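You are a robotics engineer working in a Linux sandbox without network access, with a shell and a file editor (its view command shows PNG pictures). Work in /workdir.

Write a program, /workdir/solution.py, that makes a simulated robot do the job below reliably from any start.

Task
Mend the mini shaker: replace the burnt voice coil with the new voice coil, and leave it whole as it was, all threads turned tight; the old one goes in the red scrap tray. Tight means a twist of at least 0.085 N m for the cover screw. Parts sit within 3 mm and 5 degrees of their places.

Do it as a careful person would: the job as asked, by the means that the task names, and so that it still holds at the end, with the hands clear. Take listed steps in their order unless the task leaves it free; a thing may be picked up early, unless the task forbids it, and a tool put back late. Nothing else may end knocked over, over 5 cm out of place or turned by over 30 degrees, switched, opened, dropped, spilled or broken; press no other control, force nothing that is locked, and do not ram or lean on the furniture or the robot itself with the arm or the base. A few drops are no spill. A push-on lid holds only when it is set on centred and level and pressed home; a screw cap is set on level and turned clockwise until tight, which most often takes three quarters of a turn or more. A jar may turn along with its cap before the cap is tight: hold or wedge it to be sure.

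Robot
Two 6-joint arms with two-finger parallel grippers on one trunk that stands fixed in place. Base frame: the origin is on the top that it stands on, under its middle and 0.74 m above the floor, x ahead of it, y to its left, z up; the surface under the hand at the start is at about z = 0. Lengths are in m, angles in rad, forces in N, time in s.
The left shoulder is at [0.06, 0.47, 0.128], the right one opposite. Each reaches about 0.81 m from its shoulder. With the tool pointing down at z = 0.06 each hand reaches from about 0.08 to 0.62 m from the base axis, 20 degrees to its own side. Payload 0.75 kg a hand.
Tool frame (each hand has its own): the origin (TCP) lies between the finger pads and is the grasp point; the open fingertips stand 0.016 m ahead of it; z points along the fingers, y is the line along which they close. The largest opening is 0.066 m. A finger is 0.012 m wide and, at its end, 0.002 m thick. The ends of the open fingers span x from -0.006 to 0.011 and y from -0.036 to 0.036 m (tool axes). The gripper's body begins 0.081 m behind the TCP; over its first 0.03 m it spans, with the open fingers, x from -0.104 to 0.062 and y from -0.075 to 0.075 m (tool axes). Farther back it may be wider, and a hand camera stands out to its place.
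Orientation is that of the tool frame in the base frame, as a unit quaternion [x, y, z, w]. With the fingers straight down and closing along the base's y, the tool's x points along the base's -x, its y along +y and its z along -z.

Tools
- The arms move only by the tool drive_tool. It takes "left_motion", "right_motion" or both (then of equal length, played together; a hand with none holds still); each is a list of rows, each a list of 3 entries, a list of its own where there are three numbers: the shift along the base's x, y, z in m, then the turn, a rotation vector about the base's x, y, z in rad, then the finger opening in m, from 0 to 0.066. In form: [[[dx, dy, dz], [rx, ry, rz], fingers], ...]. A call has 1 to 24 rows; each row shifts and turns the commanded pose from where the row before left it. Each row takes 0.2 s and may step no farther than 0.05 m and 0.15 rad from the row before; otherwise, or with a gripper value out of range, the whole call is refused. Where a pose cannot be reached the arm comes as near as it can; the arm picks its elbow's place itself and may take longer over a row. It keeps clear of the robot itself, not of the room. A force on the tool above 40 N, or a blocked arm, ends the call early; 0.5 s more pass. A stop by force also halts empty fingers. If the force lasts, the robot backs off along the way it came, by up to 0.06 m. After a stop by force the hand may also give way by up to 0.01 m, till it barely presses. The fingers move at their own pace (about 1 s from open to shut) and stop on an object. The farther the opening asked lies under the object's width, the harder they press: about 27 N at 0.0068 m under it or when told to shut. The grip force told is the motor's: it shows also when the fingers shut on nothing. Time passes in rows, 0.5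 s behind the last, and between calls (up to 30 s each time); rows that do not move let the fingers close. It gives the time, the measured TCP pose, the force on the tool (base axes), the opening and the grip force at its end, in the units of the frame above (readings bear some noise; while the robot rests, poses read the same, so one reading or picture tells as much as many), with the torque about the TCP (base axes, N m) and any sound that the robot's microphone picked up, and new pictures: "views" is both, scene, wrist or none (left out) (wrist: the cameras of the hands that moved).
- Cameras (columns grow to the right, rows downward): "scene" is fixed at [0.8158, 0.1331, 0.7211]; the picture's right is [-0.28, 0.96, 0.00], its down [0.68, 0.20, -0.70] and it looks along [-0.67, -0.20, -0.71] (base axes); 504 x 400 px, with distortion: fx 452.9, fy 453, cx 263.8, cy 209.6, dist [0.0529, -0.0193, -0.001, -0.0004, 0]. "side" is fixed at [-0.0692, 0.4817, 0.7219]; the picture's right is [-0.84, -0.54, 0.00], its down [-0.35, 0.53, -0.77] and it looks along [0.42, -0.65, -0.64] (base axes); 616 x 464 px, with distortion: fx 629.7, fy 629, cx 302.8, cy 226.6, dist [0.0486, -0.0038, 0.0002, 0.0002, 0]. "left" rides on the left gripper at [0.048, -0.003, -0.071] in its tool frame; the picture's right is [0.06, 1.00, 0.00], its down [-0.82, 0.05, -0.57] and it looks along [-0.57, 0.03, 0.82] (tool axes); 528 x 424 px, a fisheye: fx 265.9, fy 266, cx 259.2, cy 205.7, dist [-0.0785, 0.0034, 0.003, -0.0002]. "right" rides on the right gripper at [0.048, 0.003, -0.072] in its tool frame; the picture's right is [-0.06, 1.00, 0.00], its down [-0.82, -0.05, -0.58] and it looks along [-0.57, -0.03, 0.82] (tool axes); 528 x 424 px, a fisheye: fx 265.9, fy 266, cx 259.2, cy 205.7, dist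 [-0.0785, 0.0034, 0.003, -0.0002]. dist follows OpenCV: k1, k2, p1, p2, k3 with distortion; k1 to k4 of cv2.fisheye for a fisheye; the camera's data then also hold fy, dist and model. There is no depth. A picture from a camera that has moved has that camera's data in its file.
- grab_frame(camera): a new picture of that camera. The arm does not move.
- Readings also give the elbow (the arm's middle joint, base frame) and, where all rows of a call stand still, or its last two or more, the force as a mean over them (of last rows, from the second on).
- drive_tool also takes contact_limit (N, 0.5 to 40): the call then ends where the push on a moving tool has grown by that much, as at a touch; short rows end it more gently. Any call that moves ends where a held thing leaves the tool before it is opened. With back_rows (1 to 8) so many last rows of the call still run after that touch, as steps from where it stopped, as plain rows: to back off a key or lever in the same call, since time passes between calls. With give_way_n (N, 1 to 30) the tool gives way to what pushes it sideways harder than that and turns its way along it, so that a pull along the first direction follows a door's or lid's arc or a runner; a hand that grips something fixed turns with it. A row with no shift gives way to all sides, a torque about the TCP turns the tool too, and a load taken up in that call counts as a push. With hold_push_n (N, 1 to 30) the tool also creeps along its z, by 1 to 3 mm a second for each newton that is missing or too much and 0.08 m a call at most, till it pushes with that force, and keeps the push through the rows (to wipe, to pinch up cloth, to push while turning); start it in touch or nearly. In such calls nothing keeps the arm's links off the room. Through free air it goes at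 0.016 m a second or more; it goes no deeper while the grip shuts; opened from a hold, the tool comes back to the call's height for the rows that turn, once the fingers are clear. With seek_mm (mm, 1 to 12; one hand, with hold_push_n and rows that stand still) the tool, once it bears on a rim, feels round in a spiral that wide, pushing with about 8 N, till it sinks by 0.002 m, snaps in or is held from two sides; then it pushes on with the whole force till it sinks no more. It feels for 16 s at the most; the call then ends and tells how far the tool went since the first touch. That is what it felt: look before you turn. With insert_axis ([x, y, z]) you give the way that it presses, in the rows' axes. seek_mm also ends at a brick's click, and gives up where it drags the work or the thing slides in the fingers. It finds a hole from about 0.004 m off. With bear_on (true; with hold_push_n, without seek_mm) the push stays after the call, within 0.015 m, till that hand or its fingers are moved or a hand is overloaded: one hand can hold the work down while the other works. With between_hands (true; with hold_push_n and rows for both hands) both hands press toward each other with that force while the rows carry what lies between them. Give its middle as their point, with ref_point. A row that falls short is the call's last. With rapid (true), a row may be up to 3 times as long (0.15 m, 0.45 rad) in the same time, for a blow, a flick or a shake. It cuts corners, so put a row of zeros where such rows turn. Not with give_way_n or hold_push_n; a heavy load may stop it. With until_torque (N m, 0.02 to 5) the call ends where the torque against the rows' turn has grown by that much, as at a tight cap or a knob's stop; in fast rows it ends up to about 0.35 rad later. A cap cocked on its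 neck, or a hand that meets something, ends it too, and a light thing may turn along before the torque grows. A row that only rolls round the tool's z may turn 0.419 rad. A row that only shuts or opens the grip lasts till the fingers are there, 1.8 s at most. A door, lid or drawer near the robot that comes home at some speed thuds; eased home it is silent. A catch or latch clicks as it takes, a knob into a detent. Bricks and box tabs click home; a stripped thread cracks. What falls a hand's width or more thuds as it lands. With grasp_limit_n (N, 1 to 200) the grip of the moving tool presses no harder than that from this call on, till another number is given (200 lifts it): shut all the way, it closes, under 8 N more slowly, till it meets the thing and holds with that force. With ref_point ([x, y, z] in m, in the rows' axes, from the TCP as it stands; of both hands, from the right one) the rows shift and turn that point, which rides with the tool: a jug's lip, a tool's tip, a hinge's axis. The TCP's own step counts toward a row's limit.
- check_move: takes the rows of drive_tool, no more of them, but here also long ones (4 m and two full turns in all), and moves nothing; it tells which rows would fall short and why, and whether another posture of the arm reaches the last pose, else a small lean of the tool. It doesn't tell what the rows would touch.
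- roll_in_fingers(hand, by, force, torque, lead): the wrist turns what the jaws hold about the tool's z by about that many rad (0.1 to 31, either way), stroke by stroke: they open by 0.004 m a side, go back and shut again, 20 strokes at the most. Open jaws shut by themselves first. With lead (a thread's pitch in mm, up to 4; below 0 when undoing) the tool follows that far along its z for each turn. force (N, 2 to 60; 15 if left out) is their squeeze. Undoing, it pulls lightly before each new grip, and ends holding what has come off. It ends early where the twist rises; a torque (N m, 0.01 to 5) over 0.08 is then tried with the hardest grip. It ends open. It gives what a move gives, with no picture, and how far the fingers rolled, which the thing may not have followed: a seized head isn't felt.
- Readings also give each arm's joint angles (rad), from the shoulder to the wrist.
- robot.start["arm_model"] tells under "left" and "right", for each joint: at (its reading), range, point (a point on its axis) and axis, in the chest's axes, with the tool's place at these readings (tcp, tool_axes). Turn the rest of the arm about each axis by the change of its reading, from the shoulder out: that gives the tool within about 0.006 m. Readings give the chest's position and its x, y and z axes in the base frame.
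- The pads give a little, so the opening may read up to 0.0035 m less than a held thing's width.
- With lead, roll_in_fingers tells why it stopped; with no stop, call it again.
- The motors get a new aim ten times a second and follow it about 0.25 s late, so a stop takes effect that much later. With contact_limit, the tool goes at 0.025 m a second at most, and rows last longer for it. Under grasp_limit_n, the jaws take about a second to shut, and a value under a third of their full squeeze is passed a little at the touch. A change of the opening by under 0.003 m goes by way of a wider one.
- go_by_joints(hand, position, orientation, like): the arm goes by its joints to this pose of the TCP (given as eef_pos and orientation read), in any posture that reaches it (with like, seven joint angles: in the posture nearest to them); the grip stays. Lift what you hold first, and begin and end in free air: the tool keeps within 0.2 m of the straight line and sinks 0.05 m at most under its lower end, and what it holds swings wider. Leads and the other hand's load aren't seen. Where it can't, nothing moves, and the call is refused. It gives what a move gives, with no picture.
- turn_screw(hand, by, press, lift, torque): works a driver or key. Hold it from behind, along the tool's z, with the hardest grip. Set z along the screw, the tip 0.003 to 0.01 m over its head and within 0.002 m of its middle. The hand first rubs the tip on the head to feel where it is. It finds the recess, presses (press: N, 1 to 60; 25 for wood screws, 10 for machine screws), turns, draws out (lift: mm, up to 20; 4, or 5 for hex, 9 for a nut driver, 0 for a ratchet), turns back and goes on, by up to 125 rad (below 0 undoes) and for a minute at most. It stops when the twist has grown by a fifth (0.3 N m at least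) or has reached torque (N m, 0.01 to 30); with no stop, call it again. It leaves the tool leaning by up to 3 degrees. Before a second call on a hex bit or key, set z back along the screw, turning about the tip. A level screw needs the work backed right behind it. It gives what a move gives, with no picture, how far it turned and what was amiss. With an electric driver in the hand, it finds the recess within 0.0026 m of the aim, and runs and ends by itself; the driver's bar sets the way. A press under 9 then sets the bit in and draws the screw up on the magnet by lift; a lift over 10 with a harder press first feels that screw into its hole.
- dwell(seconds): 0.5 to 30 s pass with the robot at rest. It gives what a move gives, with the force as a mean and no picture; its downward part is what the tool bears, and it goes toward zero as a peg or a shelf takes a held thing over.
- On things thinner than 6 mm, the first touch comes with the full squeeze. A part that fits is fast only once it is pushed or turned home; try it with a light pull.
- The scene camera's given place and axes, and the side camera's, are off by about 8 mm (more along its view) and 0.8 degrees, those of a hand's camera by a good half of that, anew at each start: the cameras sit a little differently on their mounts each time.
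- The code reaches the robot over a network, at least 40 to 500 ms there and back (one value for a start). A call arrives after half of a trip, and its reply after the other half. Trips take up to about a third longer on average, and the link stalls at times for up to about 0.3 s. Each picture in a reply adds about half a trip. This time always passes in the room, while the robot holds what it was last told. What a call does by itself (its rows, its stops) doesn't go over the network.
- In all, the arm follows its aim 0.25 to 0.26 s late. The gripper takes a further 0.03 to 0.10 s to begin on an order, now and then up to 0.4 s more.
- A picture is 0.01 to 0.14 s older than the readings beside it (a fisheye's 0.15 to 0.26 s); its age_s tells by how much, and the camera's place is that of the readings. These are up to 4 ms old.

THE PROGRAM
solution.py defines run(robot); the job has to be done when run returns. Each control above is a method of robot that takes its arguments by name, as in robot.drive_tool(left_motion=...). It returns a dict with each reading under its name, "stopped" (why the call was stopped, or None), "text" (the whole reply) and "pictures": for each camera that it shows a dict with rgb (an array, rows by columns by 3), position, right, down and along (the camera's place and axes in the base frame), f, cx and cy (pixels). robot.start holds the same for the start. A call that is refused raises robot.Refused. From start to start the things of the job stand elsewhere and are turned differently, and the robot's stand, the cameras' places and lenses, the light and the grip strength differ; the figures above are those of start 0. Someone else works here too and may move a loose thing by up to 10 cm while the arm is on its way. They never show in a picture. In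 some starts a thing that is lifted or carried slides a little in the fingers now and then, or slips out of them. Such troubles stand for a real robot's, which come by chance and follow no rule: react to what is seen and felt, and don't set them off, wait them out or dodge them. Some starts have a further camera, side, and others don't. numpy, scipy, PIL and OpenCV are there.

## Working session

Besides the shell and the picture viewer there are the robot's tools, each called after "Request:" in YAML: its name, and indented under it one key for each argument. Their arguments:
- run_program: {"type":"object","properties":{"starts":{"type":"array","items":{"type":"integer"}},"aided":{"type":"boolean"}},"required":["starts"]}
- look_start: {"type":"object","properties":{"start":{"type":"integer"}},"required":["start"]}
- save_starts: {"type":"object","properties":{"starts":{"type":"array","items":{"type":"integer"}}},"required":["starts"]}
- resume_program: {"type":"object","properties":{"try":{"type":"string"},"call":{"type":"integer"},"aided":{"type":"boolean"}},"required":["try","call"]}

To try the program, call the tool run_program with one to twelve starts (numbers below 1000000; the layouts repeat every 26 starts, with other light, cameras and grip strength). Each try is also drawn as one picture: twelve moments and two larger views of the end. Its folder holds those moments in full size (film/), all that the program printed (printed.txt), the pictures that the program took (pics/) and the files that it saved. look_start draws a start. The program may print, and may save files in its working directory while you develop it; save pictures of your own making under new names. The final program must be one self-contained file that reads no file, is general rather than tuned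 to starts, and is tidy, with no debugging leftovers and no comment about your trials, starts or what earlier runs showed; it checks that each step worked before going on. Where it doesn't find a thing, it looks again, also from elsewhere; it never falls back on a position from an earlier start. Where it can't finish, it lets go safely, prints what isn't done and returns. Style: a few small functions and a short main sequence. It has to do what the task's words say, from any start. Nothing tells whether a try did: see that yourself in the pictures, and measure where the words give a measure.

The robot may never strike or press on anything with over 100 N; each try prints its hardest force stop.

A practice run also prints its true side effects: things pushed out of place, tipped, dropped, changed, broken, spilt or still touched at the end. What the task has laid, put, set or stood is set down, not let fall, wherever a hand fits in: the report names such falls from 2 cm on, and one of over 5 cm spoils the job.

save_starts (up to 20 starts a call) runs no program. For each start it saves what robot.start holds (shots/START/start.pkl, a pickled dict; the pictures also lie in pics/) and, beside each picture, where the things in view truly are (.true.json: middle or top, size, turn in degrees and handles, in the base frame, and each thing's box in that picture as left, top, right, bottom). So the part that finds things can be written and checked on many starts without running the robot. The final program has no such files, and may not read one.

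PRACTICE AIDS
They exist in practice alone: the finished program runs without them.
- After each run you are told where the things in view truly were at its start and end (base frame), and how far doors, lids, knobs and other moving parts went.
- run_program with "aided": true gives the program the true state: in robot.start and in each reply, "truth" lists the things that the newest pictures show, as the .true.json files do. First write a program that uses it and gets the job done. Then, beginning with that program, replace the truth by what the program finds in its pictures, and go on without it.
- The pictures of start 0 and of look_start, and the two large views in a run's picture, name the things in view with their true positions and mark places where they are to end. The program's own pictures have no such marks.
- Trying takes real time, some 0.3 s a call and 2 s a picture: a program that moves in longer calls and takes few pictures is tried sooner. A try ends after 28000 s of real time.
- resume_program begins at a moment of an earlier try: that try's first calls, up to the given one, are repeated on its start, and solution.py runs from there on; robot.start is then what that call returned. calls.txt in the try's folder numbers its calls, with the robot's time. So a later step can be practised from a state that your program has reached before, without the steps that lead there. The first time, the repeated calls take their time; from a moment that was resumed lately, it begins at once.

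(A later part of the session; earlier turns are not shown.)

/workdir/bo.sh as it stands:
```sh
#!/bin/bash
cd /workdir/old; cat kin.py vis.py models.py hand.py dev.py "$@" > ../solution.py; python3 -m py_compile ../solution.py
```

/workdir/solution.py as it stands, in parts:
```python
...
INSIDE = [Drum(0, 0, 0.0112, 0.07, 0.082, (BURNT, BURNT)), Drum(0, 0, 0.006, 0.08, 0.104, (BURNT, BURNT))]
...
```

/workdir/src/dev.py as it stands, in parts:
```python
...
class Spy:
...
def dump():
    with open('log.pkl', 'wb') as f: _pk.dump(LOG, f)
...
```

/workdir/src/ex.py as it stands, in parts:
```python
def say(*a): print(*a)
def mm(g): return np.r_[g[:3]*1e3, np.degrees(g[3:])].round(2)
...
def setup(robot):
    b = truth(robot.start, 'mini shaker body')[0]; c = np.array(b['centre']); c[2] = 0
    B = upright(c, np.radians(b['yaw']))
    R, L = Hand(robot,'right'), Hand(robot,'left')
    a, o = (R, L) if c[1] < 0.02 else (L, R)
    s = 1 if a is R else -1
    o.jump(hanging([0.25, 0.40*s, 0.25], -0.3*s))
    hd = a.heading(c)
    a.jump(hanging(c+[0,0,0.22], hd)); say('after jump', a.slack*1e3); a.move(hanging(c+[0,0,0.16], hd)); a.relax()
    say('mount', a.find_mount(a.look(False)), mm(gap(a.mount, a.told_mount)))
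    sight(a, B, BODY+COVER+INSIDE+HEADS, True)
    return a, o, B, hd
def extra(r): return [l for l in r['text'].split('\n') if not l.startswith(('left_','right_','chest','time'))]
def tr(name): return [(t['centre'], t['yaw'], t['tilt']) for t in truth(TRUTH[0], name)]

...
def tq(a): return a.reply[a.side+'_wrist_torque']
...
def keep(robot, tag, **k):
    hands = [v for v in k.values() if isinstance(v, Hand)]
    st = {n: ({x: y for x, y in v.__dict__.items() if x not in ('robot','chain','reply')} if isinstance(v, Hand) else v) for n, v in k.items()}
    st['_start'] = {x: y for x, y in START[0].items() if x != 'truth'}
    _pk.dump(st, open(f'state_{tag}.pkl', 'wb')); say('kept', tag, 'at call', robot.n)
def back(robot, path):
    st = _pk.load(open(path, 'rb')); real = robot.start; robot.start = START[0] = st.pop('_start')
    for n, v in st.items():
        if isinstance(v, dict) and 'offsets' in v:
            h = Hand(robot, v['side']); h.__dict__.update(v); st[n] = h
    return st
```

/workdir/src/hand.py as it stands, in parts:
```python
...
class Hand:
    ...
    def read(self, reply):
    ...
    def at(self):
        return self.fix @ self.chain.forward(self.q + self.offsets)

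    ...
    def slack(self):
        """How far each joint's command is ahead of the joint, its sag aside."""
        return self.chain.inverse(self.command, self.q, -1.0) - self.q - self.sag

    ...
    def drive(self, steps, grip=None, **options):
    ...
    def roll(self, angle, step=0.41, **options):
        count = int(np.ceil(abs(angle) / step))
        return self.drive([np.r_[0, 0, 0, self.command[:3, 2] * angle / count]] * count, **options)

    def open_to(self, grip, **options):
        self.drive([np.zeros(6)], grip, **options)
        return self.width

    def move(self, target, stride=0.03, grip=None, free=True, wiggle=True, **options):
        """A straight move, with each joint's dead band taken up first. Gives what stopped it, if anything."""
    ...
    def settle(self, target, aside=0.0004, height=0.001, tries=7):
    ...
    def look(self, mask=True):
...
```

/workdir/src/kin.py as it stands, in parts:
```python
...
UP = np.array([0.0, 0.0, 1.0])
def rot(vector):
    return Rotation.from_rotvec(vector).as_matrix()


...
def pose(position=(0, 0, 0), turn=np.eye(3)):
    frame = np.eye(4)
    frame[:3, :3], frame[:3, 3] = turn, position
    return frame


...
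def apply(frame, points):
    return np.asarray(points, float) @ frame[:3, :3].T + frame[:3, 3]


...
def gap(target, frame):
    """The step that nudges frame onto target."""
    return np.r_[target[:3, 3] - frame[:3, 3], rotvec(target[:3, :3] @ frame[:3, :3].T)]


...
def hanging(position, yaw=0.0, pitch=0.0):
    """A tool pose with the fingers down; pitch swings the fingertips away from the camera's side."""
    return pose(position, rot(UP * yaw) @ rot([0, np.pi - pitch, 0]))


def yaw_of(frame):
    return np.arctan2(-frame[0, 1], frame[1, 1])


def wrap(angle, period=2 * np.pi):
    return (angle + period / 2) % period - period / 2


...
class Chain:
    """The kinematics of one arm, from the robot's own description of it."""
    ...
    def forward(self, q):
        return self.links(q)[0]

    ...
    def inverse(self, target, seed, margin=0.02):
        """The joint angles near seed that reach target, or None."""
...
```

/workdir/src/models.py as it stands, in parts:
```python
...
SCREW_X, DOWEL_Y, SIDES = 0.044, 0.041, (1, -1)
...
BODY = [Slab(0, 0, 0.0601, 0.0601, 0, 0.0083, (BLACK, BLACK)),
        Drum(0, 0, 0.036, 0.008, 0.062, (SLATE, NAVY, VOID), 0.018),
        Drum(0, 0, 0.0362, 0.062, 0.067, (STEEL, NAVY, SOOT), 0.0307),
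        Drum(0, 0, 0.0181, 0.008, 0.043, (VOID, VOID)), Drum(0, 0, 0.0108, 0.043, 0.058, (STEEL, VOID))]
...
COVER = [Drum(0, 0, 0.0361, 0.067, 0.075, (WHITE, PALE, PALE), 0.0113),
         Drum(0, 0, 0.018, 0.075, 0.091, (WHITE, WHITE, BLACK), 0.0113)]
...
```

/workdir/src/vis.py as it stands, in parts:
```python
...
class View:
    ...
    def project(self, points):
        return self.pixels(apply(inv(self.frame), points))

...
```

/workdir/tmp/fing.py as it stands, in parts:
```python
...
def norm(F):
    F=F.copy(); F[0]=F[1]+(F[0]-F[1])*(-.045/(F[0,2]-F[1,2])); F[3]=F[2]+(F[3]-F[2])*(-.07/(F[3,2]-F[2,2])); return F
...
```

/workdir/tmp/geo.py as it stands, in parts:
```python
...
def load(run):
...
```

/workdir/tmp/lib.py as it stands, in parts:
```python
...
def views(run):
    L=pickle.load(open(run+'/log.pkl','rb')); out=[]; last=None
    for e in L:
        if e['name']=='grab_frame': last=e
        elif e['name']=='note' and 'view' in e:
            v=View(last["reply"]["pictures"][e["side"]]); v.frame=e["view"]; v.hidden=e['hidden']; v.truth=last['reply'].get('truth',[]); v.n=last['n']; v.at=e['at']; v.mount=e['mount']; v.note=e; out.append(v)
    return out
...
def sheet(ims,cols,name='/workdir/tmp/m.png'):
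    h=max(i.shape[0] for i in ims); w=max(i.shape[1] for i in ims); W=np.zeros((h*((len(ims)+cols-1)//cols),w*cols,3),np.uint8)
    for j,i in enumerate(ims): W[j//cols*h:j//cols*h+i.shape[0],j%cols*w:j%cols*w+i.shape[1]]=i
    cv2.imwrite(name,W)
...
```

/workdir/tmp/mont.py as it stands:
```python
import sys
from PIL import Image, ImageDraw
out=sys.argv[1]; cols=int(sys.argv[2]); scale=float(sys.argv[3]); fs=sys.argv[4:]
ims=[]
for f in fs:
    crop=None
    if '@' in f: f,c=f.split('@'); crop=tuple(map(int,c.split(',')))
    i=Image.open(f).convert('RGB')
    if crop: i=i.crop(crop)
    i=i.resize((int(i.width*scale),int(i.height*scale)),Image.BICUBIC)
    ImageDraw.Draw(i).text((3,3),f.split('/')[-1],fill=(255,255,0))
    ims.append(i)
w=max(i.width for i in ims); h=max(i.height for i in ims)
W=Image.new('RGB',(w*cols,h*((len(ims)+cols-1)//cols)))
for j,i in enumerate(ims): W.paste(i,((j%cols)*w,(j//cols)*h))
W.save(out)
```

Request:
resume_program:
  try: "020_start4"
  call: 36
  aided: true

```text
start 4: the program ran to its end; ended at 81 s after 6 calls; force stops 0; side effects: ms key is still touched; picture: runs/021_start4/film.png
truly, at the start (base frame, m): mini shaker body middle [0.286, -0.109, 0.038], turned -123.0 degrees; new voice coil middle [0.375, -0.261, 0.031], turned -23.0 degrees; flexure ring middle [0.286, -0.109, 0.072], turned -123.0 degrees; shaker cover middle [0.286, -0.109, 0.079], turned -123.0 degrees; cover screw middle [0.31, -0.072, 0.07], turned -123.0 degrees; cover screw middle [0.262, -0.146, 0.07], turned -123.0 degrees; burnt voice coil middle [0.286, -0.109, 0.074], turned -123.0 degrees; red scrap tray top [0.365, 0.165, 0.004], turned -121.0 degrees; red scrap tray middle [0.365, 0.165, 0.015], turned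 -121.0 degrees; t-handle hex key middle [0.376, -0.424, 0.059], turned 14.0 degrees; spares board middle [0.347, -0.39, 0.02], turned -76.0 degrees; shaker leaflet middle [0.587, -0.033, 0.133], turned -82.0 degrees; orange t-shirt middle [0.621, -0.427, 0.03], its own corners (two of the hem, then the upper outer ends) [[0.589, -0.438, 0.009], [0.614, -0.445, 0.001], [0.679, -0.513, 0.001], [0.594, -0.327, 0.002]], the middle of its top edge [0.664, -0.41, 0.002], 22% lying open; red shop towel middle [0.62, 0.306, 0.023], its own corners [[0.692, 0.294, 0.011], [0.677, 0.224, 0.001], [0.648, 0.249, 0.02], [0.576, 0.405, 0.001]], 21% lying open; blue shop towel middle [0.35, 0.438, 0.016], its own corners [[0.361, 0.476, 0.001], [0.429, 0.432, 0.019], [0.403, 0.453, 0.019], [0.229, 0.484, 0.001]], 29% lying open; red lead middle [0.462, -0.571, 0.003]
truly, at the end (base frame, m): mini shaker body middle [0.286, -0.109, 0.038], turned -123.0 degrees; new voice coil middle [0.375, -0.261, 0.031], turned -23.0 degrees; shaker cover middle [0.286, -0.109, 0.079], turned -123.0 degrees; cover screw middle [0.31, -0.072, 0.07], turned -123.0 degrees; cover screw middle [0.262, -0.146, 0.07], turned -123.0 degrees; burnt voice coil middle [0.286, -0.109, 0.074], turned -123.0 degrees; red scrap tray top [0.365, 0.165, 0.004], turned -121.0 degrees; t-handle hex key middle [0.271, -0.17, 0.111], turned 17.0 degrees; blue shop towel middle [0.35, 0.438, 0.016], its own corners [[0.361, 0.476, 0.001], [0.429, 0.432, 0.019], [0.403, 0.453, 0.019], [0.229, 0.484, 0.001]], 29% lying open; spares board middle [0.347, -0.39, 0.02], turned -76.0 degrees; red scrap tray middle [0.365, 0.165, 0.015], turned -121.0 degrees; shaker leaflet middle [0.587, -0.033, 0.133], turned -82.0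 degrees; red plug middle [0.219, -0.572, 0.007], turned 90.0 degrees; yellow plug middle [0.219, -0.596, 0.007], turned 90.0 degrees; red shop towel middle [0.62, 0.306, 0.023], its own corners [[0.692, 0.294, 0.011], [0.677, 0.224, 0.001], [0.648, 0.249, 0.02], [0.576, 0.405, 0.001]], 21% lying open
body [0.286, -0.109] 0 screw 0 key [([0.263, -0.146, 0.138], 58.0, 0)] [ 0.2638 -0.1417  0.1803] [ 0.262  -0.1459  0.    ]
25.799999999999997 ['turned: 0.314', 'stopped: the bit has slid off the head'] [ 1.4 -0.3 -7.4] [0.2, -0.07, 0.22]
body [0.286, -0.109] 0 screw 0 key [([0.271, -0.17, 0.111], 17.0, 29)] [ 0.2544 -0.1795  0.1491] [ -9.63 -37.86 -30.87  24.27 -29.62 -39.39]
kept turned at call 6
```

```bash
cd /workdir && cat > old/e15.py <<'E'
def rel(B):
    b = tr('mini shaker body')[0]; sc = tr('cover screw')
    c, y, t = min(sc, key=lambda s: np.linalg.norm(np.array(s[0])[:2]-apply(B,[SCREW_X,0,0])[:2]))
    return 'body %s %d screw %d key %s' % (b[0][:2], b[1]-np.degrees(yaw_of(B)), wrap(y-b[1], 360), tr('t-handle hex key'))
def run(robot):
    robot = Spy(robot)
    try:
        S = back(robot, '/workdir/runs/020_start4/state_keyover.pkl'); a,B,hd,K,ky = S['a'],S['B'],S['hd'],S['K'],S['ky']; c = B[:3,3]
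        P = apply(B, [SCREW_X,0,0]); off = np.array([.0014,.0043,0])
        T = hanging(P+off+[0,0,.178], hd); a.settle(T, .0002); a.look()
        say(rel(B), a.at[:3,3], P)
        for z in (.176,.174,.172,.170):
            T = hanging(P+off+[0,0,z], hd); a.move(T, .003, free=False); a.look(); say(z, rel(B), mm(gap(a.at,T))[:3], a.force)
        for k in range(8):
            a.drive([gap(hanging(P+rot(-UP*.15*(k+1))@off, hd-.15*(k+1)), hanging(P+rot(-UP*.15*k)@off, hd-.15*k))/2]*2)
            t = tq(a); a.look(); say(k, rel(B), a.at[:3,3], a.force, t, a.slack[5].round(3), extra(a.reply)[1:])
        robot.grab_frame(camera='side'); robot.grab_frame(camera='scene')
        keep(robot, 'turned', a=a, o=S['o'], B=B, hd=hd, K=K, ky=ky)
    finally: dump()
E
./bo.sh ex.py e15.py
```

```text
(no output)
```

Request:
resume_program:
  try: "020_start4"
  call: 36
  aided: true

```text
start 4: the program ran to its end; ended at 75 s after 34 calls; force stops 0; side effects: ms key is still touched; picture: runs/022_start4/film.png
truly, at the start (base frame, m): mini shaker body middle [0.286, -0.109, 0.038], turned -123.0 degrees; new voice coil middle [0.375, -0.261, 0.031], turned -23.0 degrees; flexure ring middle [0.286, -0.109, 0.072], turned -123.0 degrees; shaker cover middle [0.286, -0.109, 0.079], turned -123.0 degrees; cover screw middle [0.31, -0.072, 0.07], turned -123.0 degrees; cover screw middle [0.262, -0.146, 0.07], turned -123.0 degrees; burnt voice coil middle [0.286, -0.109, 0.074], turned -123.0 degrees; red scrap tray top [0.365, 0.165, 0.004], turned -121.0 degrees; red scrap tray middle [0.365, 0.165, 0.015], turned -121.0 degrees; t-handle hex key middle [0.376, -0.424, 0.059], turned 14.0 degrees; spares board middle [0.347, -0.39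, 0.02], turned -76.0 degrees; shaker leaflet middle [0.587, -0.033, 0.133], turned -82.0 degrees; orange t-shirt middle [0.621, -0.427, 0.03], its own corners (two of the hem, then the upper outer ends) [[0.589, -0.438, 0.009], [0.614, -0.445, 0.001], [0.679, -0.513, 0.001], [0.594, -0.327, 0.002]], the middle of its top edge [0.664, -0.41, 0.002], 22% lying open; red shop towel middle [0.62, 0.306, 0.023], its own corners [[0.692, 0.294, 0.011], [0.677, 0.224, 0.001], [0.648, 0.249, 0.02], [0.576, 0.405, 0.001]], 21% lying open; blue shop towel middle [0.35, 0.438, 0.016], its own corners [[0.361, 0.476, 0.001], [0.429, 0.432, 0.019], [0.403, 0.453, 0.019], [0.229, 0.484, 0.001]], 29% lying open; red lead middle [0.462, -0.571, 0.003]
truly, at the end (base frame, m): mini shaker body middle [0.286, -0.109, 0.038], turned -123.0 degrees; new voice coil middle [0.375, -0.261, 0.031], turned -23.0 degrees; flexure ring middle [0.286, -0.109, 0.072], turned -123.0 degrees; shaker cover middle [0.286, -0.109, 0.079], turned -123.0 degrees; cover screw middle [0.31, -0.072, 0.07], turned -123.0 degrees; burnt voice coil middle [0.286, -0.109, 0.074], turned -123.0 degrees; red scrap tray top [0.365, 0.165, 0.004], turned -121.0 degrees; t-handle hex key middle [0.262, -0.146, 0.128], turned -5.0 degrees; blue shop towel middle [0.35, 0.438, 0.016], its own corners [[0.361, 0.476, 0.001], [0.429, 0.432, 0.019], [0.403, 0.453, 0.019], [0.229, 0.484, 0.001]], 29% lying open; spares board middle [0.347, -0.39, 0.02], turned -76.0 degrees; shaker leaflet middle [0.587, -0.033, 0.133], turned -82.0 degrees; red scrap tray middle [0.365, 0.165, 0.015], turned -121.0 degrees; red shop towel middle [0.62, 0.306, 0.023], its own corners [[0.692, 0.294, 0.011], [0.677, 0.224, 0.001],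 [0.648, 0.249, 0.02], [0.576, 0.405, 0.001]], 21% lying open
body [0.286, -0.109] 0 screw 0 key [([0.262, -0.145, 0.136], 58.0, 0)] [ 0.2629 -0.1407  0.1786] [ 0.262  -0.1459  0.    ]
0.176 body [0.286, -0.109] 0 screw 0 key [([0.26, -0.148, 0.135], 58.0, 0)] [-2.23 -1.9   1.01] [ 2.7  5.1 -1.2]
0.174 body [0.286, -0.109] 0 screw 0 key [([0.262, -0.146, 0.131], 58.0, 0)] [-0.37 -0.09 -0.41] [-5.6 -9.3 -4. ]
0.172 body [0.286, -0.109] 0 screw 0 key [([0.262, -0.146, 0.129], 58.0, 0)] [-0.14 -0.11 -0.24] [3.4 4.5 3.3]
0.17 body [0.286, -0.109] 0 screw 0 key [([0.262, -0.146, 0.128], 58.0, 0)] [-0.3  -0.24  0.6 ] [3.  6.7 7.5]
0 body [0.286, -0.109] 0 screw 0 key [([0.262, -0.146, 0.128], 50.0, 0)] [ 0.2632 -0.1422  0.1704] [-3.7 -5.6  1.8] [0.35, -0.09, 0.06] 0.014 []
1 body [0.286, -0.109] 0 screw -6 key [([0.261, -0.146, 0.128], 42.0, 1)] [ 0.263  -0.1428  0.1706] [-1.4 -1.8  0.6] [0.4, 0.05, 0.07] 0.012 []
2 body [0.286, -0.109] 0 screw -13 key [([0.261, -0.146, 0.128], 34.0, 1)] [ 0.2636 -0.1426  0.1705] [-2.7 -6.  -0.3] [0.52, -0.03, 0.11] 0.022 []
3 body [0.286, -0.109] 0 screw -21 key [([0.261, -0.146, 0.128], 26.0, 1)] [ 0.2641 -0.1428  0.1705] [-3.8 -6.1 -1.2] [0.44, -0.15, 0.25] 0.033 []
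4 body [0.286, -0.109] 0 screw -29 key [([0.262, -0.146, 0.128], 18.0, 1)] [ 0.2643 -0.1435  0.1703] [-3.6 -5.6  0. ] [0.43, -0.18, 0.25] 0.027 []
5 body [0.286, -0.109] 0 screw -37 key [([0.262, -0.146, 0.128], 10.0, 1)] [ 0.2645 -0.144   0.1703] [-1.9 -3.3 -1.7] [0.47, -0.17, 0.33] 0.033 []
6 body [0.286, -0.109] 0 screw -44 key [([0.262, -0.146, 0.128], 2.0, 0)] [ 0.2652 -0.1447  0.1701] [-0.8 -3.2 -0.4] [0.41, -0.22, 0.42] 0.049 []
7 body [0.286, -0.109] 0 screw -51 key [([0.262, -0.146, 0.128], -5.0, 0)] [ 0.2651 -0.1454  0.1703] [-2.3 -4.3 -2. ] [0.48, -0.25, 0.51] 0.057 []
kept turned at call 34
```

```bash
cd /workdir
python3 - <<'E'
import pickle, numpy as np, glob
for f in ('kin',): exec(open(f'old/{f}.py').read())
L=pickle.load(open('runs/018_start4/log.pkl','rb'))
ch=Chain(L[0]['reply'],'right'); last=None
for e in L:
    if e['name']=='drive_tool': last=e
    if e['name']=='note' and 'c1' in e and last is not None:
        m=last['args'].get('right_motion')
        if m and m[0][2]==0 and abs(np.sum([x[1][2] for x in m]))>.2:
            r=last['reply']; sl=ch.inverse(e['c1'],e['q1'],-1)-e['q1']
            print('%5.2f'%np.sum([x[1][2] for x in m]), len(m), 'lag %.3f'%sl[5], 'tz %.2f'%(np.array(r['right_wrist_torque'])@ch.forward(e['q1'])[:3,2]), r['right_gripper_width'], 'stop' if r['stopped'] else '')
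for f in sorted(glob.glob('runs/*/log.pkl')):
    L=pickle.load(open(f,'rb')); g=[max(e['reply'].get('left_gripper_force',0),e['reply'].get('right_gripper_force',0)) for e in L if 'reply' in e]
    if max(g)>5: print(f,max(g),end='; ')
E
```

```text
 0.30 12 lag -0.006 tz 0.04 0.0089 
 0.30 12 lag -0.005 tz 0.01 0.0089 
 0.30 12 lag -0.003 tz -0.05 0.0089 
 0.30 1 lag -0.006 tz -0.00 0.0089 
-0.60 24 lag 0.005 tz -0.01 0.0089 
-0.60 24 lag 0.000 tz 0.00 0.0089 stop
 0.45 2 lag -0.004 tz 0.03 0.0089 
-0.60 24 lag 0.002 tz -0.03 0.0089 
-0.60 24 lag 0.000 tz 0.06 0.0078 stop
 0.45 2 lag 0.018 tz -0.00 0.0078 
-0.60 24 lag 0.034 tz -0.08 0.0081 
-0.60 24 lag 0.000 tz -0.03 0.0 stop
 0.45 2 lag 0.010 tz 0.04 0.0081 
-0.60 24 lag 0.000 tz 0.01 0.0078 stop
 0.45 2 lag -0.010 tz 0.08 0.0078 
-0.60 24 lag 0.000 tz 0.02 0.0078 stop
 0.45 2 lag -0.005 tz 0.02 0.0081 
-0.60 24 lag 0.019 tz -0.13 0.0089 
-0.60 24 lag -0.004 tz -0.05 0.0085 
 0.45 2 lag -0.001 tz 0.03 0.0081 
-0.60 24 lag 0.018 tz -0.15 0.0089 
-0.60 24 lag -0.005 tz -0.06 0.0085 
 0.45 2 lag 0.001 tz 0.04 0.0085 
-0.60 24 lag 0.013 tz -0.09 0.0089 
-0.60 24 lag -0.005 tz -0.09 0.0085 
 0.45 2 lag -0.001 tz 0.07 0.0081 
-1.60 4 lag -0.000 tz -0.08 0.0089 
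 0.80 2 lag 0.013 tz -0.04 0.0085 
-1.60 4 lag 0.003 tz -0.05 0.0085 
 0.80 2 lag 0.013 tz -0.05 0.0085 
-1.60 4 lag -0.002 tz -0.00 0.0085 
 0.80 2 lag 0.015 tz -0.06 0.0085 
-1.60 4 lag 0.004 tz -0.06 0.0085 
 0.80 2 lag 0.014 tz -0.01 0.0078 
runs/004_start1/log.pkl 26.0; runs/004_start14/log.pkl 16.4; runs/004_start4/log.pkl 22.2; runs/005_start4/log.pkl 29.0; runs/008_start4/log.pkl 29.2; runs/010_start4/log.pkl 29.7; runs/012_start4/log.pkl 29.8; runs/013_start4/log.pkl 29.6; runs/014_start4/log.pkl 29.5; runs/015_start4/log.pkl 29.7; runs/016_start4/log.pkl 29.6; runs/017_start4/log.pkl 29.7; runs/018_start4/log.pkl 29.5; runs/020_start4/log.pkl 29.3; runs/021_start4/log.pkl 29.4; runs/022_start4/log.pkl 29.8; 
```

```bash
cd /workdir && cat > old/e16.py <<'E'
def rel(B):
    b = tr('mini shaker body')[0]; sc = tr('cover screw')
    c, y, t = min(sc, key=lambda s: np.linalg.norm(np.array(s[0])[:2]-apply(B,[SD[0]*SCREW_X,0,0])[:2]))
    return wrap(y-b[1], 360)
SD=[1]
def sight(h, B, model, first=False, s=sight):
    global say
    k = say; say = lambda *a: None
    try: return s(h, B, model, first)
    finally: say = k
def grip(a, B, yaw, x, z):
    M = BODY+COVER+INSIDE
    P = apply(B, [SD[0]*SCREW_X, 0, 0]); a.open_to(.02)
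    T = hanging(P+[0,0,.103]+rot(UP*yaw)@[x,0,0], yaw); a.move(T); a.settle(T, .001, .003); sight(a, B, M)
    T = hanging(P+[0,0,z]+rot(UP*yaw)@[x,0,0], yaw); a.settle(T, .0004, .0007); e = mm(gap(a.at,T))[:3]; a.open_to(0); return e
def run(robot):
    robot = Spy(robot); out = []
    try:
        a, o, B, hd = setup(robot); M = BODY+COVER+INSIDE
        SD[0] = min((1,-1), key=lambda s: np.linalg.norm(apply(B, [s*SCREW_X,0,0]) - a.chain.shoulder))
        P = apply(B, [SD[0]*SCREW_X, 0, 0])
        a.move(hanging(P+[0,0,.135], hd), grip=0.018); sight(a, B, M)
        for x, z, step in [(.0035,.092,.1),(.002,.092,.1),(.005,.092,.1),(0,.092,.1),(.0035,.0935,.1),(.0035,.091,.1),(.0035,.092,.4),(.0035,.092,.035)]:
            e = grip(a, B, hd+.35, x, z); w = a.width; g = a.reply[a.side+'_gripper_force']
            st = a.roll(.8, step); t = np.array(tq(a)) @ a.chain.forward(a.q)[:3,2]; w2 = a.width; a.look(); r = rel(B)
            a.roll(-.55, .2); a.look()
            out.append('x%.1f z%.1f v%.2f: %d (back %d) w %.1f %.1f tz %.2f dz %.1f%s' % (x*1e3, z*1e3, step, r, rel(B), w*1e3, w2*1e3, t, e[2], ' STOP' if st else ''))
        a.open_to(.02); a.move(pose([0,0,.03])@a.at)
    finally:
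        dump(); open('res.txt','w').write('grip %.1f\n' % g + '\n'.join(out)+'\n')
E
sed -i "s/say('after jump', a.slack\*1e3); //; s/    say('mount', a.find_mount(a.look(False)), mm(gap(a.mount, a.told_mount)))/    a.find_mount(a.look(False))/" old/ex.py
./bo.sh ex.py e16.py
```

```text
(no output)
```

Request:
run_program:
  starts: [14,0,1,9,12]
  aided: true

```text
start 14: the program ran to its end; ended at 145 s after 123 calls; force stops 0; side effects: none; picture: runs/023_start14/film.png
truly, at the start (base frame, m): mini shaker body middle [0.292, 0.062, 0.038], turned -55.0 degrees; new voice coil middle [0.304, -0.184, 0.031], turned 146.0 degrees; flexure ring middle [0.292, 0.062, 0.072], turned -55.0 degrees; shaker cover middle [0.292, 0.062, 0.079], turned -55.0 degrees; cover screw middle [0.267, 0.098, 0.07], turned -55.0 degrees; cover screw middle [0.318, 0.026, 0.07], turned -55.0 degrees; burnt voice coil middle [0.292, 0.062, 0.074], turned -55.0 degrees; red scrap tray top [0.353, 0.246, 0.004], turned -86.0 degrees; red scrap tray middle [0.353, 0.246, 0.015], turned -86.0 degrees; blue shop towel middle [0.35, 0.438, 0.016], its own corners [[0.361, 0.476, 0.001], [0.429, 0.432, 0.019], [0.403, 0.453, 0.019], [0.229, 0.484, 0.001]], 29% lying open; shaker leaflet middle [0.591, -0.053, 0.133], turned -84.0 degrees; red shop towel middle [0.62, 0.306, 0.023], its own corners [[0.692, 0.294, 0.011], [0.677, 0.224, 0.001], [0.648, 0.249, 0.02], [0.576, 0.405, 0.001]], 21% lying open; t-handle hex key middle [0.359, -0.421, 0.059], turned 17.0 degrees; spares board middle [0.329, -0.388, 0.02], turned -73.0 degrees
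truly, at the end (base frame, m): mini shaker body middle [0.292, 0.062, 0.038], turned -55.0 degrees; new voice coil middle [0.304, -0.184, 0.031], turned 146.0 degrees; flexure ring middle [0.292, 0.062, 0.072], turned -55.0 degrees; shaker cover middle [0.292, 0.062, 0.079], turned -55.0 degrees; cover screw middle [0.267, 0.098, 0.071], turned -25.0 degrees; cover screw middle [0.318, 0.026, 0.07], turned -55.0 degrees; burnt voice coil middle [0.292, 0.062, 0.074], turned -55.0 degrees; red scrap tray top [0.353, 0.246, 0.004], turned -86.0 degrees; t-handle hex key middle [0.359, -0.421, 0.059], turned 17.0 degrees; red scrap tray middle [0.353, 0.246, 0.015], turned -86.0 degrees; spares board middle [0.329, -0.388, 0.02], turned -73.0 degrees; red plug middle [0.219, -0.572, 0.007], turned 90.0 degrees; yellow plug middle [0.219, -0.596, 0.007], turned 90.0 degrees; green plug middle [0.219, -0.62, 0.007], turned 90.0 degrees; blue plug middle [0.219, -0.64, 0.007], turned -90.0 degrees; shaker leaflet middle [0.591, -0.053, 0.133], turned -84.0 degrees

start 0: the program ran to its end; ended at 185 s after 138 calls; force stops 0; side effects: none; picture: runs/023_start0/film.png
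truly, at the start (base frame, m): mini shaker body middle [0.27, -0.082, 0.038], turned -85.0 degrees; new voice coil middle [0.413, -0.189, 0.031], turned -14.0 degrees; flexure ring middle [0.27, -0.082, 0.072], turned -85.0 degrees; shaker cover middle [0.27, -0.082, 0.079], turned -85.0 degrees; cover screw middle [0.266, -0.038, 0.07], turned -85.0 degrees; cover screw middle [0.274, -0.126, 0.07], turned -85.0 degrees; burnt voice coil middle [0.27, -0.082, 0.074], turned -85.0 degrees; red scrap tray top [0.381, 0.163, 0.004], turned -81.0 degrees; red scrap tray middle [0.381, 0.163, 0.015], turned -81.0 degrees; shaker leaflet middle [0.581, -0.051, 0.133], turned -96.0 degrees; t-handle hex key middle [0.373, -0.444, 0.059], turned 6.0 degrees; spares board middle [0.349, -0.406, 0.02], turned -84.0 degrees; blue shop towel middle [0.35, 0.438, 0.016], its own corners [[0.361, 0.476, 0.001], [0.429, 0.432, 0.019], [0.403, 0.453, 0.019], [0.229, 0.484, 0.001]], 29% lying open; red shop towel middle [0.62, 0.306, 0.023], its own corners [[0.692, 0.294, 0.011], [0.677, 0.224, 0.001], [0.648, 0.249, 0.02], [0.576, 0.405, 0.001]], 21% lying open
truly, at the end (base frame, m): mini shaker body middle [0.27, -0.082, 0.038], turned -85.0 degrees; new voice coil middle [0.413, -0.189, 0.031], turned -14.0 degrees; flexure ring middle [0.27, -0.082, 0.072], turned -85.0 degrees; shaker cover middle [0.27, -0.082, 0.079], turned -85.0 degrees; cover screw middle [0.266, -0.038, 0.07], turned -85.0 degrees; cover screw middle [0.274, -0.126, 0.07], turned -83.0 degrees; burnt voice coil middle [0.27, -0.082, 0.074], turned -85.0 degrees; red scrap tray top [0.381, 0.163, 0.004], turned -81.0 degrees; blue shop towel middle [0.35, 0.438, 0.016], its own corners [[0.361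, 0.476, 0.001], [0.429, 0.432, 0.019], [0.403, 0.453, 0.019], [0.229, 0.484, 0.001]], 29% lying open; shaker leaflet middle [0.581, -0.051, 0.133], turned -96.0 degrees; spares board middle [0.349, -0.406, 0.02], turned -84.0 degrees; red scrap tray middle [0.381, 0.163, 0.015], turned -81.0 degrees; t-handle hex key middle [0.373, -0.444, 0.059], turned 6.0 degrees; red shop towel middle [0.62, 0.306, 0.023], its own corners [[0.692, 0.294, 0.011], [0.677, 0.224, 0.001], [0.648, 0.249, 0.02], [0.576, 0.405, 0.001]], 21% lying open

start 1: the program ran to its end; ended at 190 s after 134 calls; force stops 0; side effects: none; picture: runs/023_start1/film.png
truly, at the start (base frame, m): mini shaker body middle [0.32, -0.047, 0.038], turned -74.0 degrees; new voice coil middle [0.219, -0.269, 0.031], turned -129.0 degrees; flexure ring middle [0.32, -0.047, 0.072], turned -74.0 degrees; shaker cover middle [0.32, -0.047, 0.079], turned -74.0 degrees; cover screw middle [0.309, -0.004, 0.07], turned -74.0 degrees; cover screw middle [0.332, -0.089, 0.07], turned -74.0 degrees; burnt voice coil middle [0.32, -0.047, 0.074], turned -74.0 degrees; red scrap tray top [0.416, 0.288, 0.004], turned -73.0 degrees; t-handle hex key middle [0.386, -0.364, 0.059], turned -23.0 degrees; red scrap tray middle [0.416, 0.288, 0.015], turned -73.0 degrees; spares board middle [0.383, -0.32, 0.02], turned -113.0 degrees; shaker leaflet middle [0.626, 0.029, 0.133], turned -90.0 degrees; blue shop towel middle [0.35, 0.488, 0.016], its own corners [[0.361, 0.526, 0.001], [0.429, 0.482, 0.019], [0.403, 0.503, 0.019], [0.229, 0.534, 0.001]], 29% lying open; red shop towel middle [0.62, 0.356, 0.023], its own corners [[0.692, 0.344, 0.011], [0.677, 0.274, 0.001], [0.648, 0.299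, 0.02], [0.576, 0.455, 0.001]], 21% lying open; orange t-shirt middle [0.621, -0.377, 0.03], its own corners (two of the hem, then the upper outer ends) [[0.589, -0.388, 0.009], [0.614, -0.395, 0.001], [0.679, -0.463, 0.001], [0.594, -0.277, 0.002]], the middle of its top edge [0.664, -0.36, 0.002], 22% lying open
truly, at the end (base frame, m): mini shaker body middle [0.32, -0.047, 0.038], turned -74.0 degrees; new voice coil middle [0.219, -0.269, 0.031], turned -129.0 degrees; flexure ring middle [0.32, -0.047, 0.072], turned -74.0 degrees; shaker cover middle [0.32, -0.047, 0.079], turned -74.0 degrees; cover screw middle [0.309, -0.004, 0.07], turned -74.0 degrees; cover screw middle [0.332, -0.089, 0.07], turned -90.0 degrees; burnt voice coil middle [0.32, -0.047, 0.074], turned -74.0 degrees; red scrap tray top [0.416, 0.288, 0.004], turned -73.0 degrees; spares board middle [0.383, -0.32, 0.02], turned -113.0 degrees; blue shop towel middle [0.35, 0.488, 0.016], its own corners [[0.361, 0.526, 0.001], [0.429, 0.482, 0.019], [0.403, 0.503, 0.019], [0.229, 0.534, 0.001]], 29% lying open; t-handle hex key middle [0.386, -0.364, 0.059], turned -23.0 degrees; shaker leaflet middle [0.626, 0.029, 0.133], turned -90.0 degrees; red scrap tray middle [0.416, 0.288, 0.015], turned -73.0 degrees; orange t-shirt middle [0.621, -0.377, 0.03], its own corners (two of the hem, then the upper outer ends) [[0.589, -0.388, 0.009], [0.614, -0.395, 0.001], [0.679, -0.463, 0.001], [0.594, -0.277, 0.002]], the middle of its top edge [0.664, -0.36, 0.002], 22% lying open; red shop towel middle [0.62, 0.356, 0.023], its own corners [[0.692, 0.344, 0.011], [0.677, 0.274, 0.001], [0.648, 0.299, 0.02], [0.576, 0.455, 0.001]], 21% lying open

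start 9: the program ran to its end; ended at 221 s after 135 calls; force stops 0; side effects: none; picture: runs/023_start9/film.png
truly, at the start (base frame, m): mini shaker body middle [0.306, -0.02, 0.038], turned -61.0 degrees; new voice coil middle [0.347, -0.273, 0.031], turned 132.0 degrees; flexure ring middle [0.306, -0.02, 0.072], turned -61.0 degrees; shaker cover middle [0.306, -0.02, 0.079], turned -61.0 degrees; cover screw middle [0.284, 0.018, 0.07], turned -61.0 degrees; cover screw middle [0.327, -0.058, 0.07], turned -61.0 degrees; burnt voice coil middle [0.306, -0.02, 0.074], turned -61.0 degrees; red scrap tray top [0.342, 0.218, 0.004], turned -66.0 degrees; red scrap tray middle [0.342, 0.218, 0.015], turned -66.0 degrees; shaker leaflet middle [0.614, -0.097, 0.133], turned -87.0 degrees; blue shop towel middle [0.35, 0.438, 0.016], its own corners [[0.361, 0.476, 0.001], [0.429, 0.432, 0.019], [0.403, 0.453, 0.019], [0.229, 0.484, 0.001]], 29% lying open; t-handle hex key middle [0.323, -0.436, 0.059], turned -11.0 degrees; spares board middle [0.312, -0.392, 0.02], turned -101.0 degrees; red shop towel middle [0.62, 0.306, 0.023], its own corners [[0.692, 0.294, 0.011], [0.677, 0.224, 0.001], [0.648, 0.249, 0.02], [0.576, 0.405, 0.001]], 21% lying open
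truly, at the end (base frame, m): mini shaker body middle [0.306, -0.02, 0.038], turned -61.0 degrees; new voice coil middle [0.347, -0.273, 0.031], turned 132.0 degrees; flexure ring middle [0.306, -0.02, 0.072], turned -61.0 degrees; shaker cover middle [0.306, -0.02, 0.079], turned -61.0 degrees; cover screw middle [0.284, 0.018, 0.07], turned -61.0 degrees; cover screw middle [0.327, -0.058, 0.07], turned -86.0 degrees; burnt voice coil middle [0.306, -0.02, 0.074], turned -61.0 degrees; red scrap tray top [0.342, 0.218, 0.004], turned -66.0 degrees; blue shop towel middle [0.35, 0.438, 0.016], its own corners [[0.361, 0.476, 0.001], [0.429, 0.432, 0.019], [0.403, 0.453, 0.019], [0.229, 0.484, 0.001]], 29% lying open; shaker leaflet middle [0.614, -0.097, 0.133], turned -87.0 degrees; red scrap tray middle [0.342, 0.218, 0.015], turned -66.0 degrees; spares board middle [0.312, -0.392, 0.02], turned -101.0 degrees; t-handle hex key middle [0.323, -0.436, 0.059], turned -11.0 degrees; red shop towel middle [0.62, 0.306, 0.023], its own corners [[0.692, 0.294, 0.011], [0.677, 0.224, 0.001], [0.648, 0.249, 0.02], [0.576, 0.405, 0.001]], 21% lying open

start 12: the program ran to its end; ended at 134 s after 123 calls; force stops 0; side effects: none; picture: runs/023_start12/film.png
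truly, at the start (base frame, m): mini shaker body middle [0.248, -0.021, 0.038], turned -132.0 degrees; new voice coil middle [0.318, -0.291, 0.039], turned 15.0 degrees; flexure ring middle [0.248, -0.021, 0.072], turned -132.0 degrees; shaker cover middle [0.248, -0.021, 0.079], turned -132.0 degrees; cover screw middle [0.277, 0.011, 0.07], turned -132.0 degrees; cover screw middle [0.218, -0.054, 0.07], turned -132.0 degrees; burnt voice coil middle [0.248, -0.021, 0.074], turned -132.0 degrees; red scrap tray top [0.294, 0.246, 0.004], turned -63.0 degrees; red scrap tray middle [0.294, 0.246, 0.015], turned -63.0 degrees; t-handle hex key middle [0.332, -0.347, 0.059], turned -6.0 degrees; shaker leaflet middle [0.571, -0.078, 0.133], turned -92.0 degrees; spares board middle [0.317, -0.305, 0.02], turned -96.0 degrees; red shop towel middle [0.57, 0.306, 0.023], its own corners [[0.642, 0.294, 0.011], [0.627, 0.224, 0.001], [0.598, 0.249, 0.02], [0.526, 0.405, 0.001]], 21% lying open; blue shop towel middle [0.3, 0.438, 0.016], its own corners [[0.311, 0.476, 0.001], [0.379, 0.433, 0.019], [0.353, 0.453, 0.019], [0.179, 0.484, 0.001]], 29% lying open; orange t-shirt middle [0.571, -0.427, 0.03], its own corners (two of the hem, then the upper outer ends) [[0.539, -0.438, 0.009], [0.564, -0.445, 0.001], [0.629, -0.513, 0.001], [0.544, -0.327, 0.002]], the middle of its top edge [0.614, -0.41, 0.002], 22% lying open
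truly, at the end (base frame, m): mini shaker body middle [0.247, -0.022, 0.038], turned -132.0 degrees; new voice coil middle [0.318, -0.291, 0.039], turned 15.0 degrees; flexure ring middle [0.247, -0.022, 0.072], turned -132.0 degrees; shaker cover middle [0.247, -0.022, 0.079], turned -132.0 degrees; cover screw middle [0.277, 0.011, 0.07], turned -132.0 degrees; cover screw middle [0.218, -0.054, 0.07], turned -138.0 degrees; burnt voice coil middle [0.247, -0.022, 0.074], turned -132.0 degrees; red scrap tray top [0.294, 0.246, 0.004], turned -63.0 degrees; blue shop towel middle [0.3, 0.438, 0.016], its own corners [[0.311, 0.476, 0.001], [0.379, 0.433, 0.019], [0.353, 0.453, 0.019], [0.179, 0.484, 0.001]], 29% lying open; red scrap tray middle [0.294, 0.246, 0.015], turned -63.0 degrees; spares board middle [0.317, -0.305, 0.02], turned -96.0 degrees; t-handle hex key middle [0.332, -0.347, 0.059], turned -6.0 degrees; shaker leaflet middle [0.571, -0.078, 0.133], turned -92.0 degrees; red shop towel middle [0.57, 0.306, 0.023], its own corners [[0.642, 0.294, 0.011], [0.627, 0.224, 0.001], [0.598, 0.249, 0.02], [0.526, 0.405, 0.001]], 21% lying open
```

```bash
cd /workdir && for d in $(ls -d runs/023_*); do echo $d; cat $d/res.txt; done
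```

```text
runs/023_start0
grip 27.4
x3.5 z92.0 v0.10: -14 (back 1) w 8.8 8.8 tz -0.12 dz -0.2
x2.0 z92.0 v0.10: -14 (back 1) w 8.8 8.6 tz -0.07 dz 0.7
x5.0 z92.0 v0.10: -14 (back 1) w 8.8 8.8 tz -0.11 dz -0.1
x0.0 z92.0 v0.10: -21 (back -2) w 8.6 8.4 tz -0.09 dz -0.5
x3.5 z93.5 v0.10: -23 (back -1) w 8.6 7.8 tz -0.14 dz 0.4
x3.5 z91.0 v0.10: -1 (back -1) w 17.8 17.6 tz -0.44 dz -0.6
x3.5 z92.0 v0.40: -16 (back 0) w 8.8 8.6 tz -0.08 dz 0.2
x3.5 z92.0 v0.04: -13 (back 1) w 8.8 8.8 tz -0.10 dz -0.3
runs/023_start1
grip 33.2
x3.5 z92.0 v0.10: -21 (back -14) w 8.4 8.7 tz -0.11 dz 0.0
x2.0 z92.0 v0.10: -21 (back -14) w 8.7 8.7 tz -0.12 dz 0.1
x5.0 z92.0 v0.10: -21 (back -14) w 8.7 8.7 tz -0.15 dz -0.2
x0.0 z92.0 v0.10: -29 (back -16) w 8.4 8.1 tz -0.18 dz 1.6
x3.5 z93.5 v0.10: -29 (back -16) w 8.4 8.1 tz -0.19 dz 0.5
x3.5 z91.0 v0.10: -21 (back -14) w 8.7 8.7 tz -0.18 dz 0.3
x3.5 z92.0 v0.40: -23 (back -16) w 8.7 8.7 tz -0.16 dz -0.4
x3.5 z92.0 v0.04: -29 (back -16) w 8.7 8.1 tz -0.22 dz 0.9
runs/023_start12
grip 22.0
x3.5 z92.0 v0.10: -15 (back -6) w 8.6 8.9 tz -0.13 dz 0.2
x2.0 z92.0 v0.10: -15 (back -7) w 8.9 8.9 tz -0.09 dz 0.0
x5.0 z92.0 v0.10: -15 (back -6) w 8.9 8.9 tz -0.08 dz 0.7
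x0.0 z92.0 v0.10: -14 (back -7) w 8.9 8.9 tz -0.14 dz 0.8
x3.5 z93.5 v0.10: -22 (back -8) w 8.6 8.4 tz -0.16 dz 0.5
x3.5 z91.0 v0.10: -21 (back -9) w 8.9 8.7 tz -0.06 dz 0.7
x3.5 z92.0 v0.40: -17 (back -9) w 8.9 8.9 tz -0.10 dz 0.1
x3.5 z92.0 v0.04: -14 (back -6) w 8.9 8.9 tz -0.12 dz 0.8
runs/023_start14
grip 20.9
x3.5 z92.0 v0.10: -10 (back 18) w 8.9 8.6 tz -0.06 dz -0.2
x2.0 z92.0 v0.10: -1 (back 29) w 9.0 8.5 tz -0.02 dz -0.5
x5.0 z92.0 v0.10: 0 (back 30) w 8.9 8.5 tz -0.05 dz -0.3
x0.0 z92.0 v0.10: 0 (back 30) w 8.9 8.5 tz -0.11 dz 0.6
x3.5 z93.5 v0.10: 0 (back 29) w 8.5 7.8 tz -0.06 dz 0.3
x3.5 z91.0 v0.10: 0 (back 30) w 8.9 8.5 tz -0.08 dz 2.1
x3.5 z92.0 v0.40: -1 (back 29) w 8.8 8.5 tz -0.08 dz 0.6
x3.5 z92.0 v0.04: 0 (back 30) w 8.9 8.5 tz -0.10 dz 0.5
runs/023_start9
grip 33.2
x3.5 z92.0 v0.10: -21 (back -20) w 8.4 8.8 tz -0.10 dz -0.2
x2.0 z92.0 v0.10: -21 (back -21) w 8.6 8.8 tz -0.13 dz -0.0
x5.0 z92.0 v0.10: -29 (back -25) w 8.2 8.5 tz -0.12 dz 1.3
x0.0 z92.0 v0.10: -29 (back -26) w 8.3 8.5 tz -0.13 dz 2.2
x3.5 z93.5 v0.10: -29 (back -26) w 8.3 8.5 tz -0.20 dz 0.3
x3.5 z91.0 v0.10: -29 (back -23) w 8.6 8.8 tz -0.13 dz 0.7
x3.5 z92.0 v0.40: -44 (back -26) w 8.6 8.0 tz -0.27 dz 0.7
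x3.5 z92.0 v0.04: -32 (back -25) w 8.6 8.6 tz -0.14 dz -0.3
```

```bash
cd /workdir
python3 tmp/mont.py tmp/m.png 3 2.6 runs/019_start4/pics/054_right.png@170,70,370,270 runs/019_start4/pics/036_right.png@170,90,370,290 runs/019_start4/pics/043_right.png@170,90,370,290  runs/019_start4/pics/050_right.png@170,170,370,370 $(ls runs/020_start4/pics/*right.png | tail -4 | head -2 | sed 's/$/@160,0,360,200/')
```

```text
(no output)
```

View /workdir/tmp/m.png

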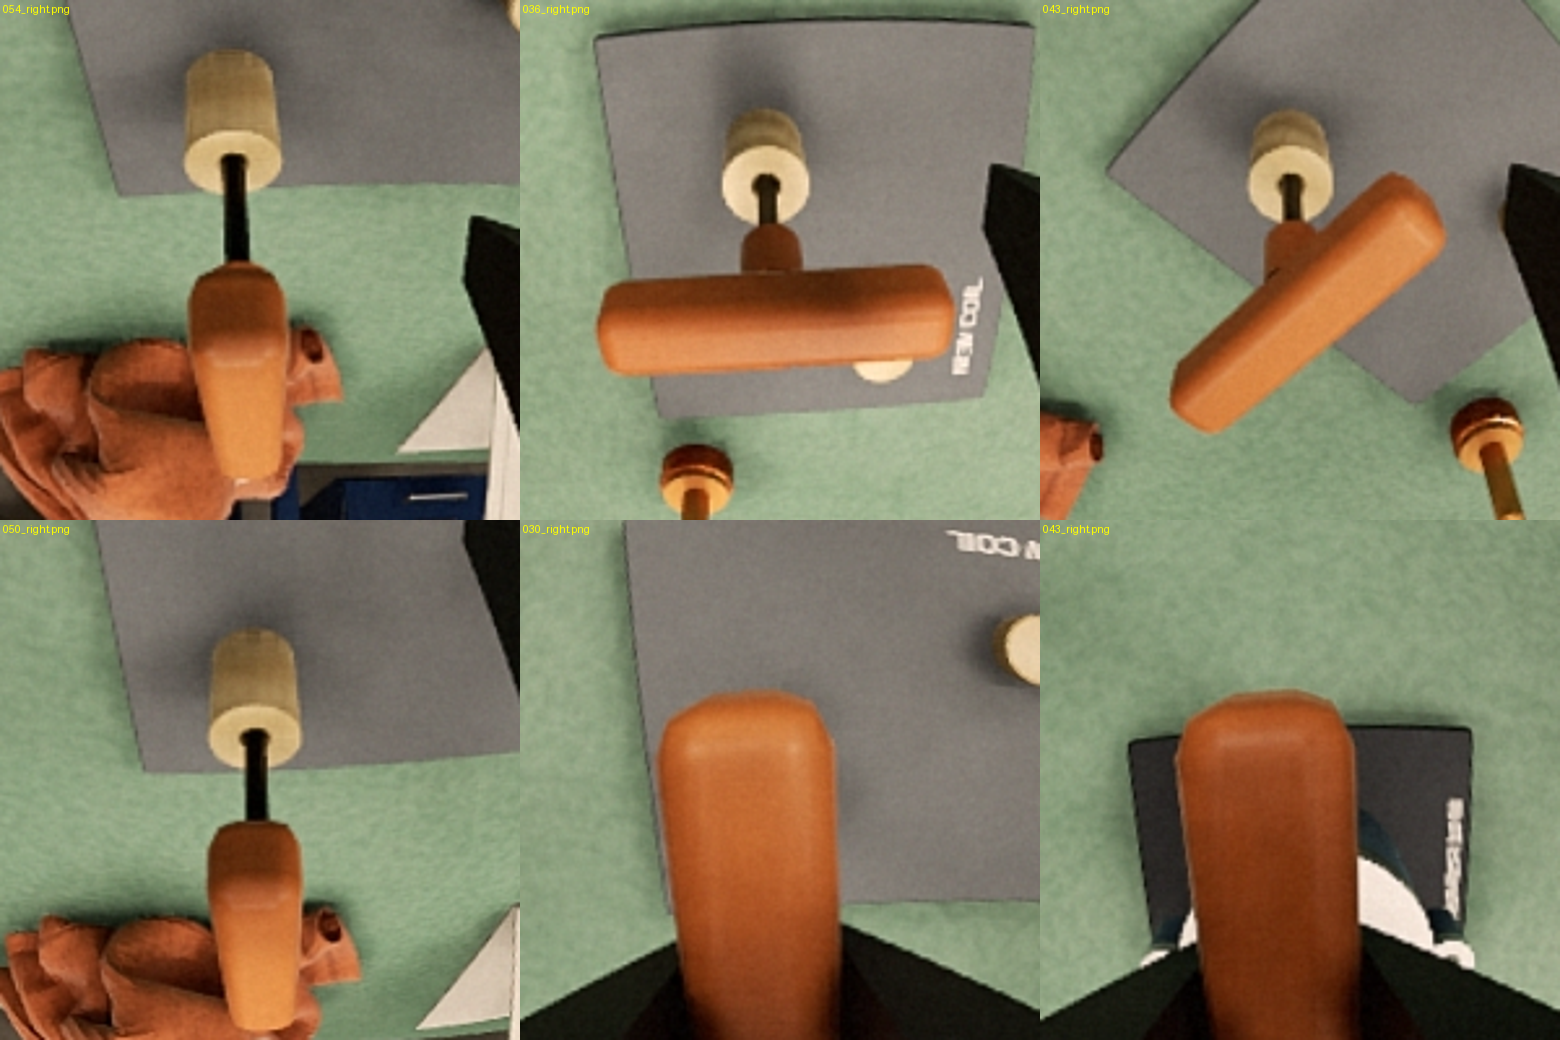

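```bash
cd /workdir && cat > tmp/sock.py <<'E'
exec(open('/workdir/tmp/lib.py').read())
ims=[]
for r in ['023_start14','023_start0','023_start1','023_start9','023_start12']:
    V=views('/workdir/runs/'+r)
    for v in (V[2],V[3],V[6],V[9]):
        S=[t for t in v.truth if t['name']=='cover screw']
        t=min(S,key=lambda t:np.linalg.norm(np.array(t['centre'])-v.at[:3,3]))
        c=np.round(v.project(np.array(t['centre'])+[0,0,.0105])).astype(int)
        im=v.rgb[c[1]-26:c[1]+26,c[0]-26:c[0]+26]
        ims.append(cv2.resize((np.clip(im*3.0,0,1)**.7*255).astype(np.uint8)[:,:,::-1],None,fx=5,fy=5,interpolation=cv2.INTER_CUBIC))
sheet([ims[j*4+i] for i in range(4) for j in range(5)],5)
E
python3 tmp/sock.py
```

```text
(no output)
```

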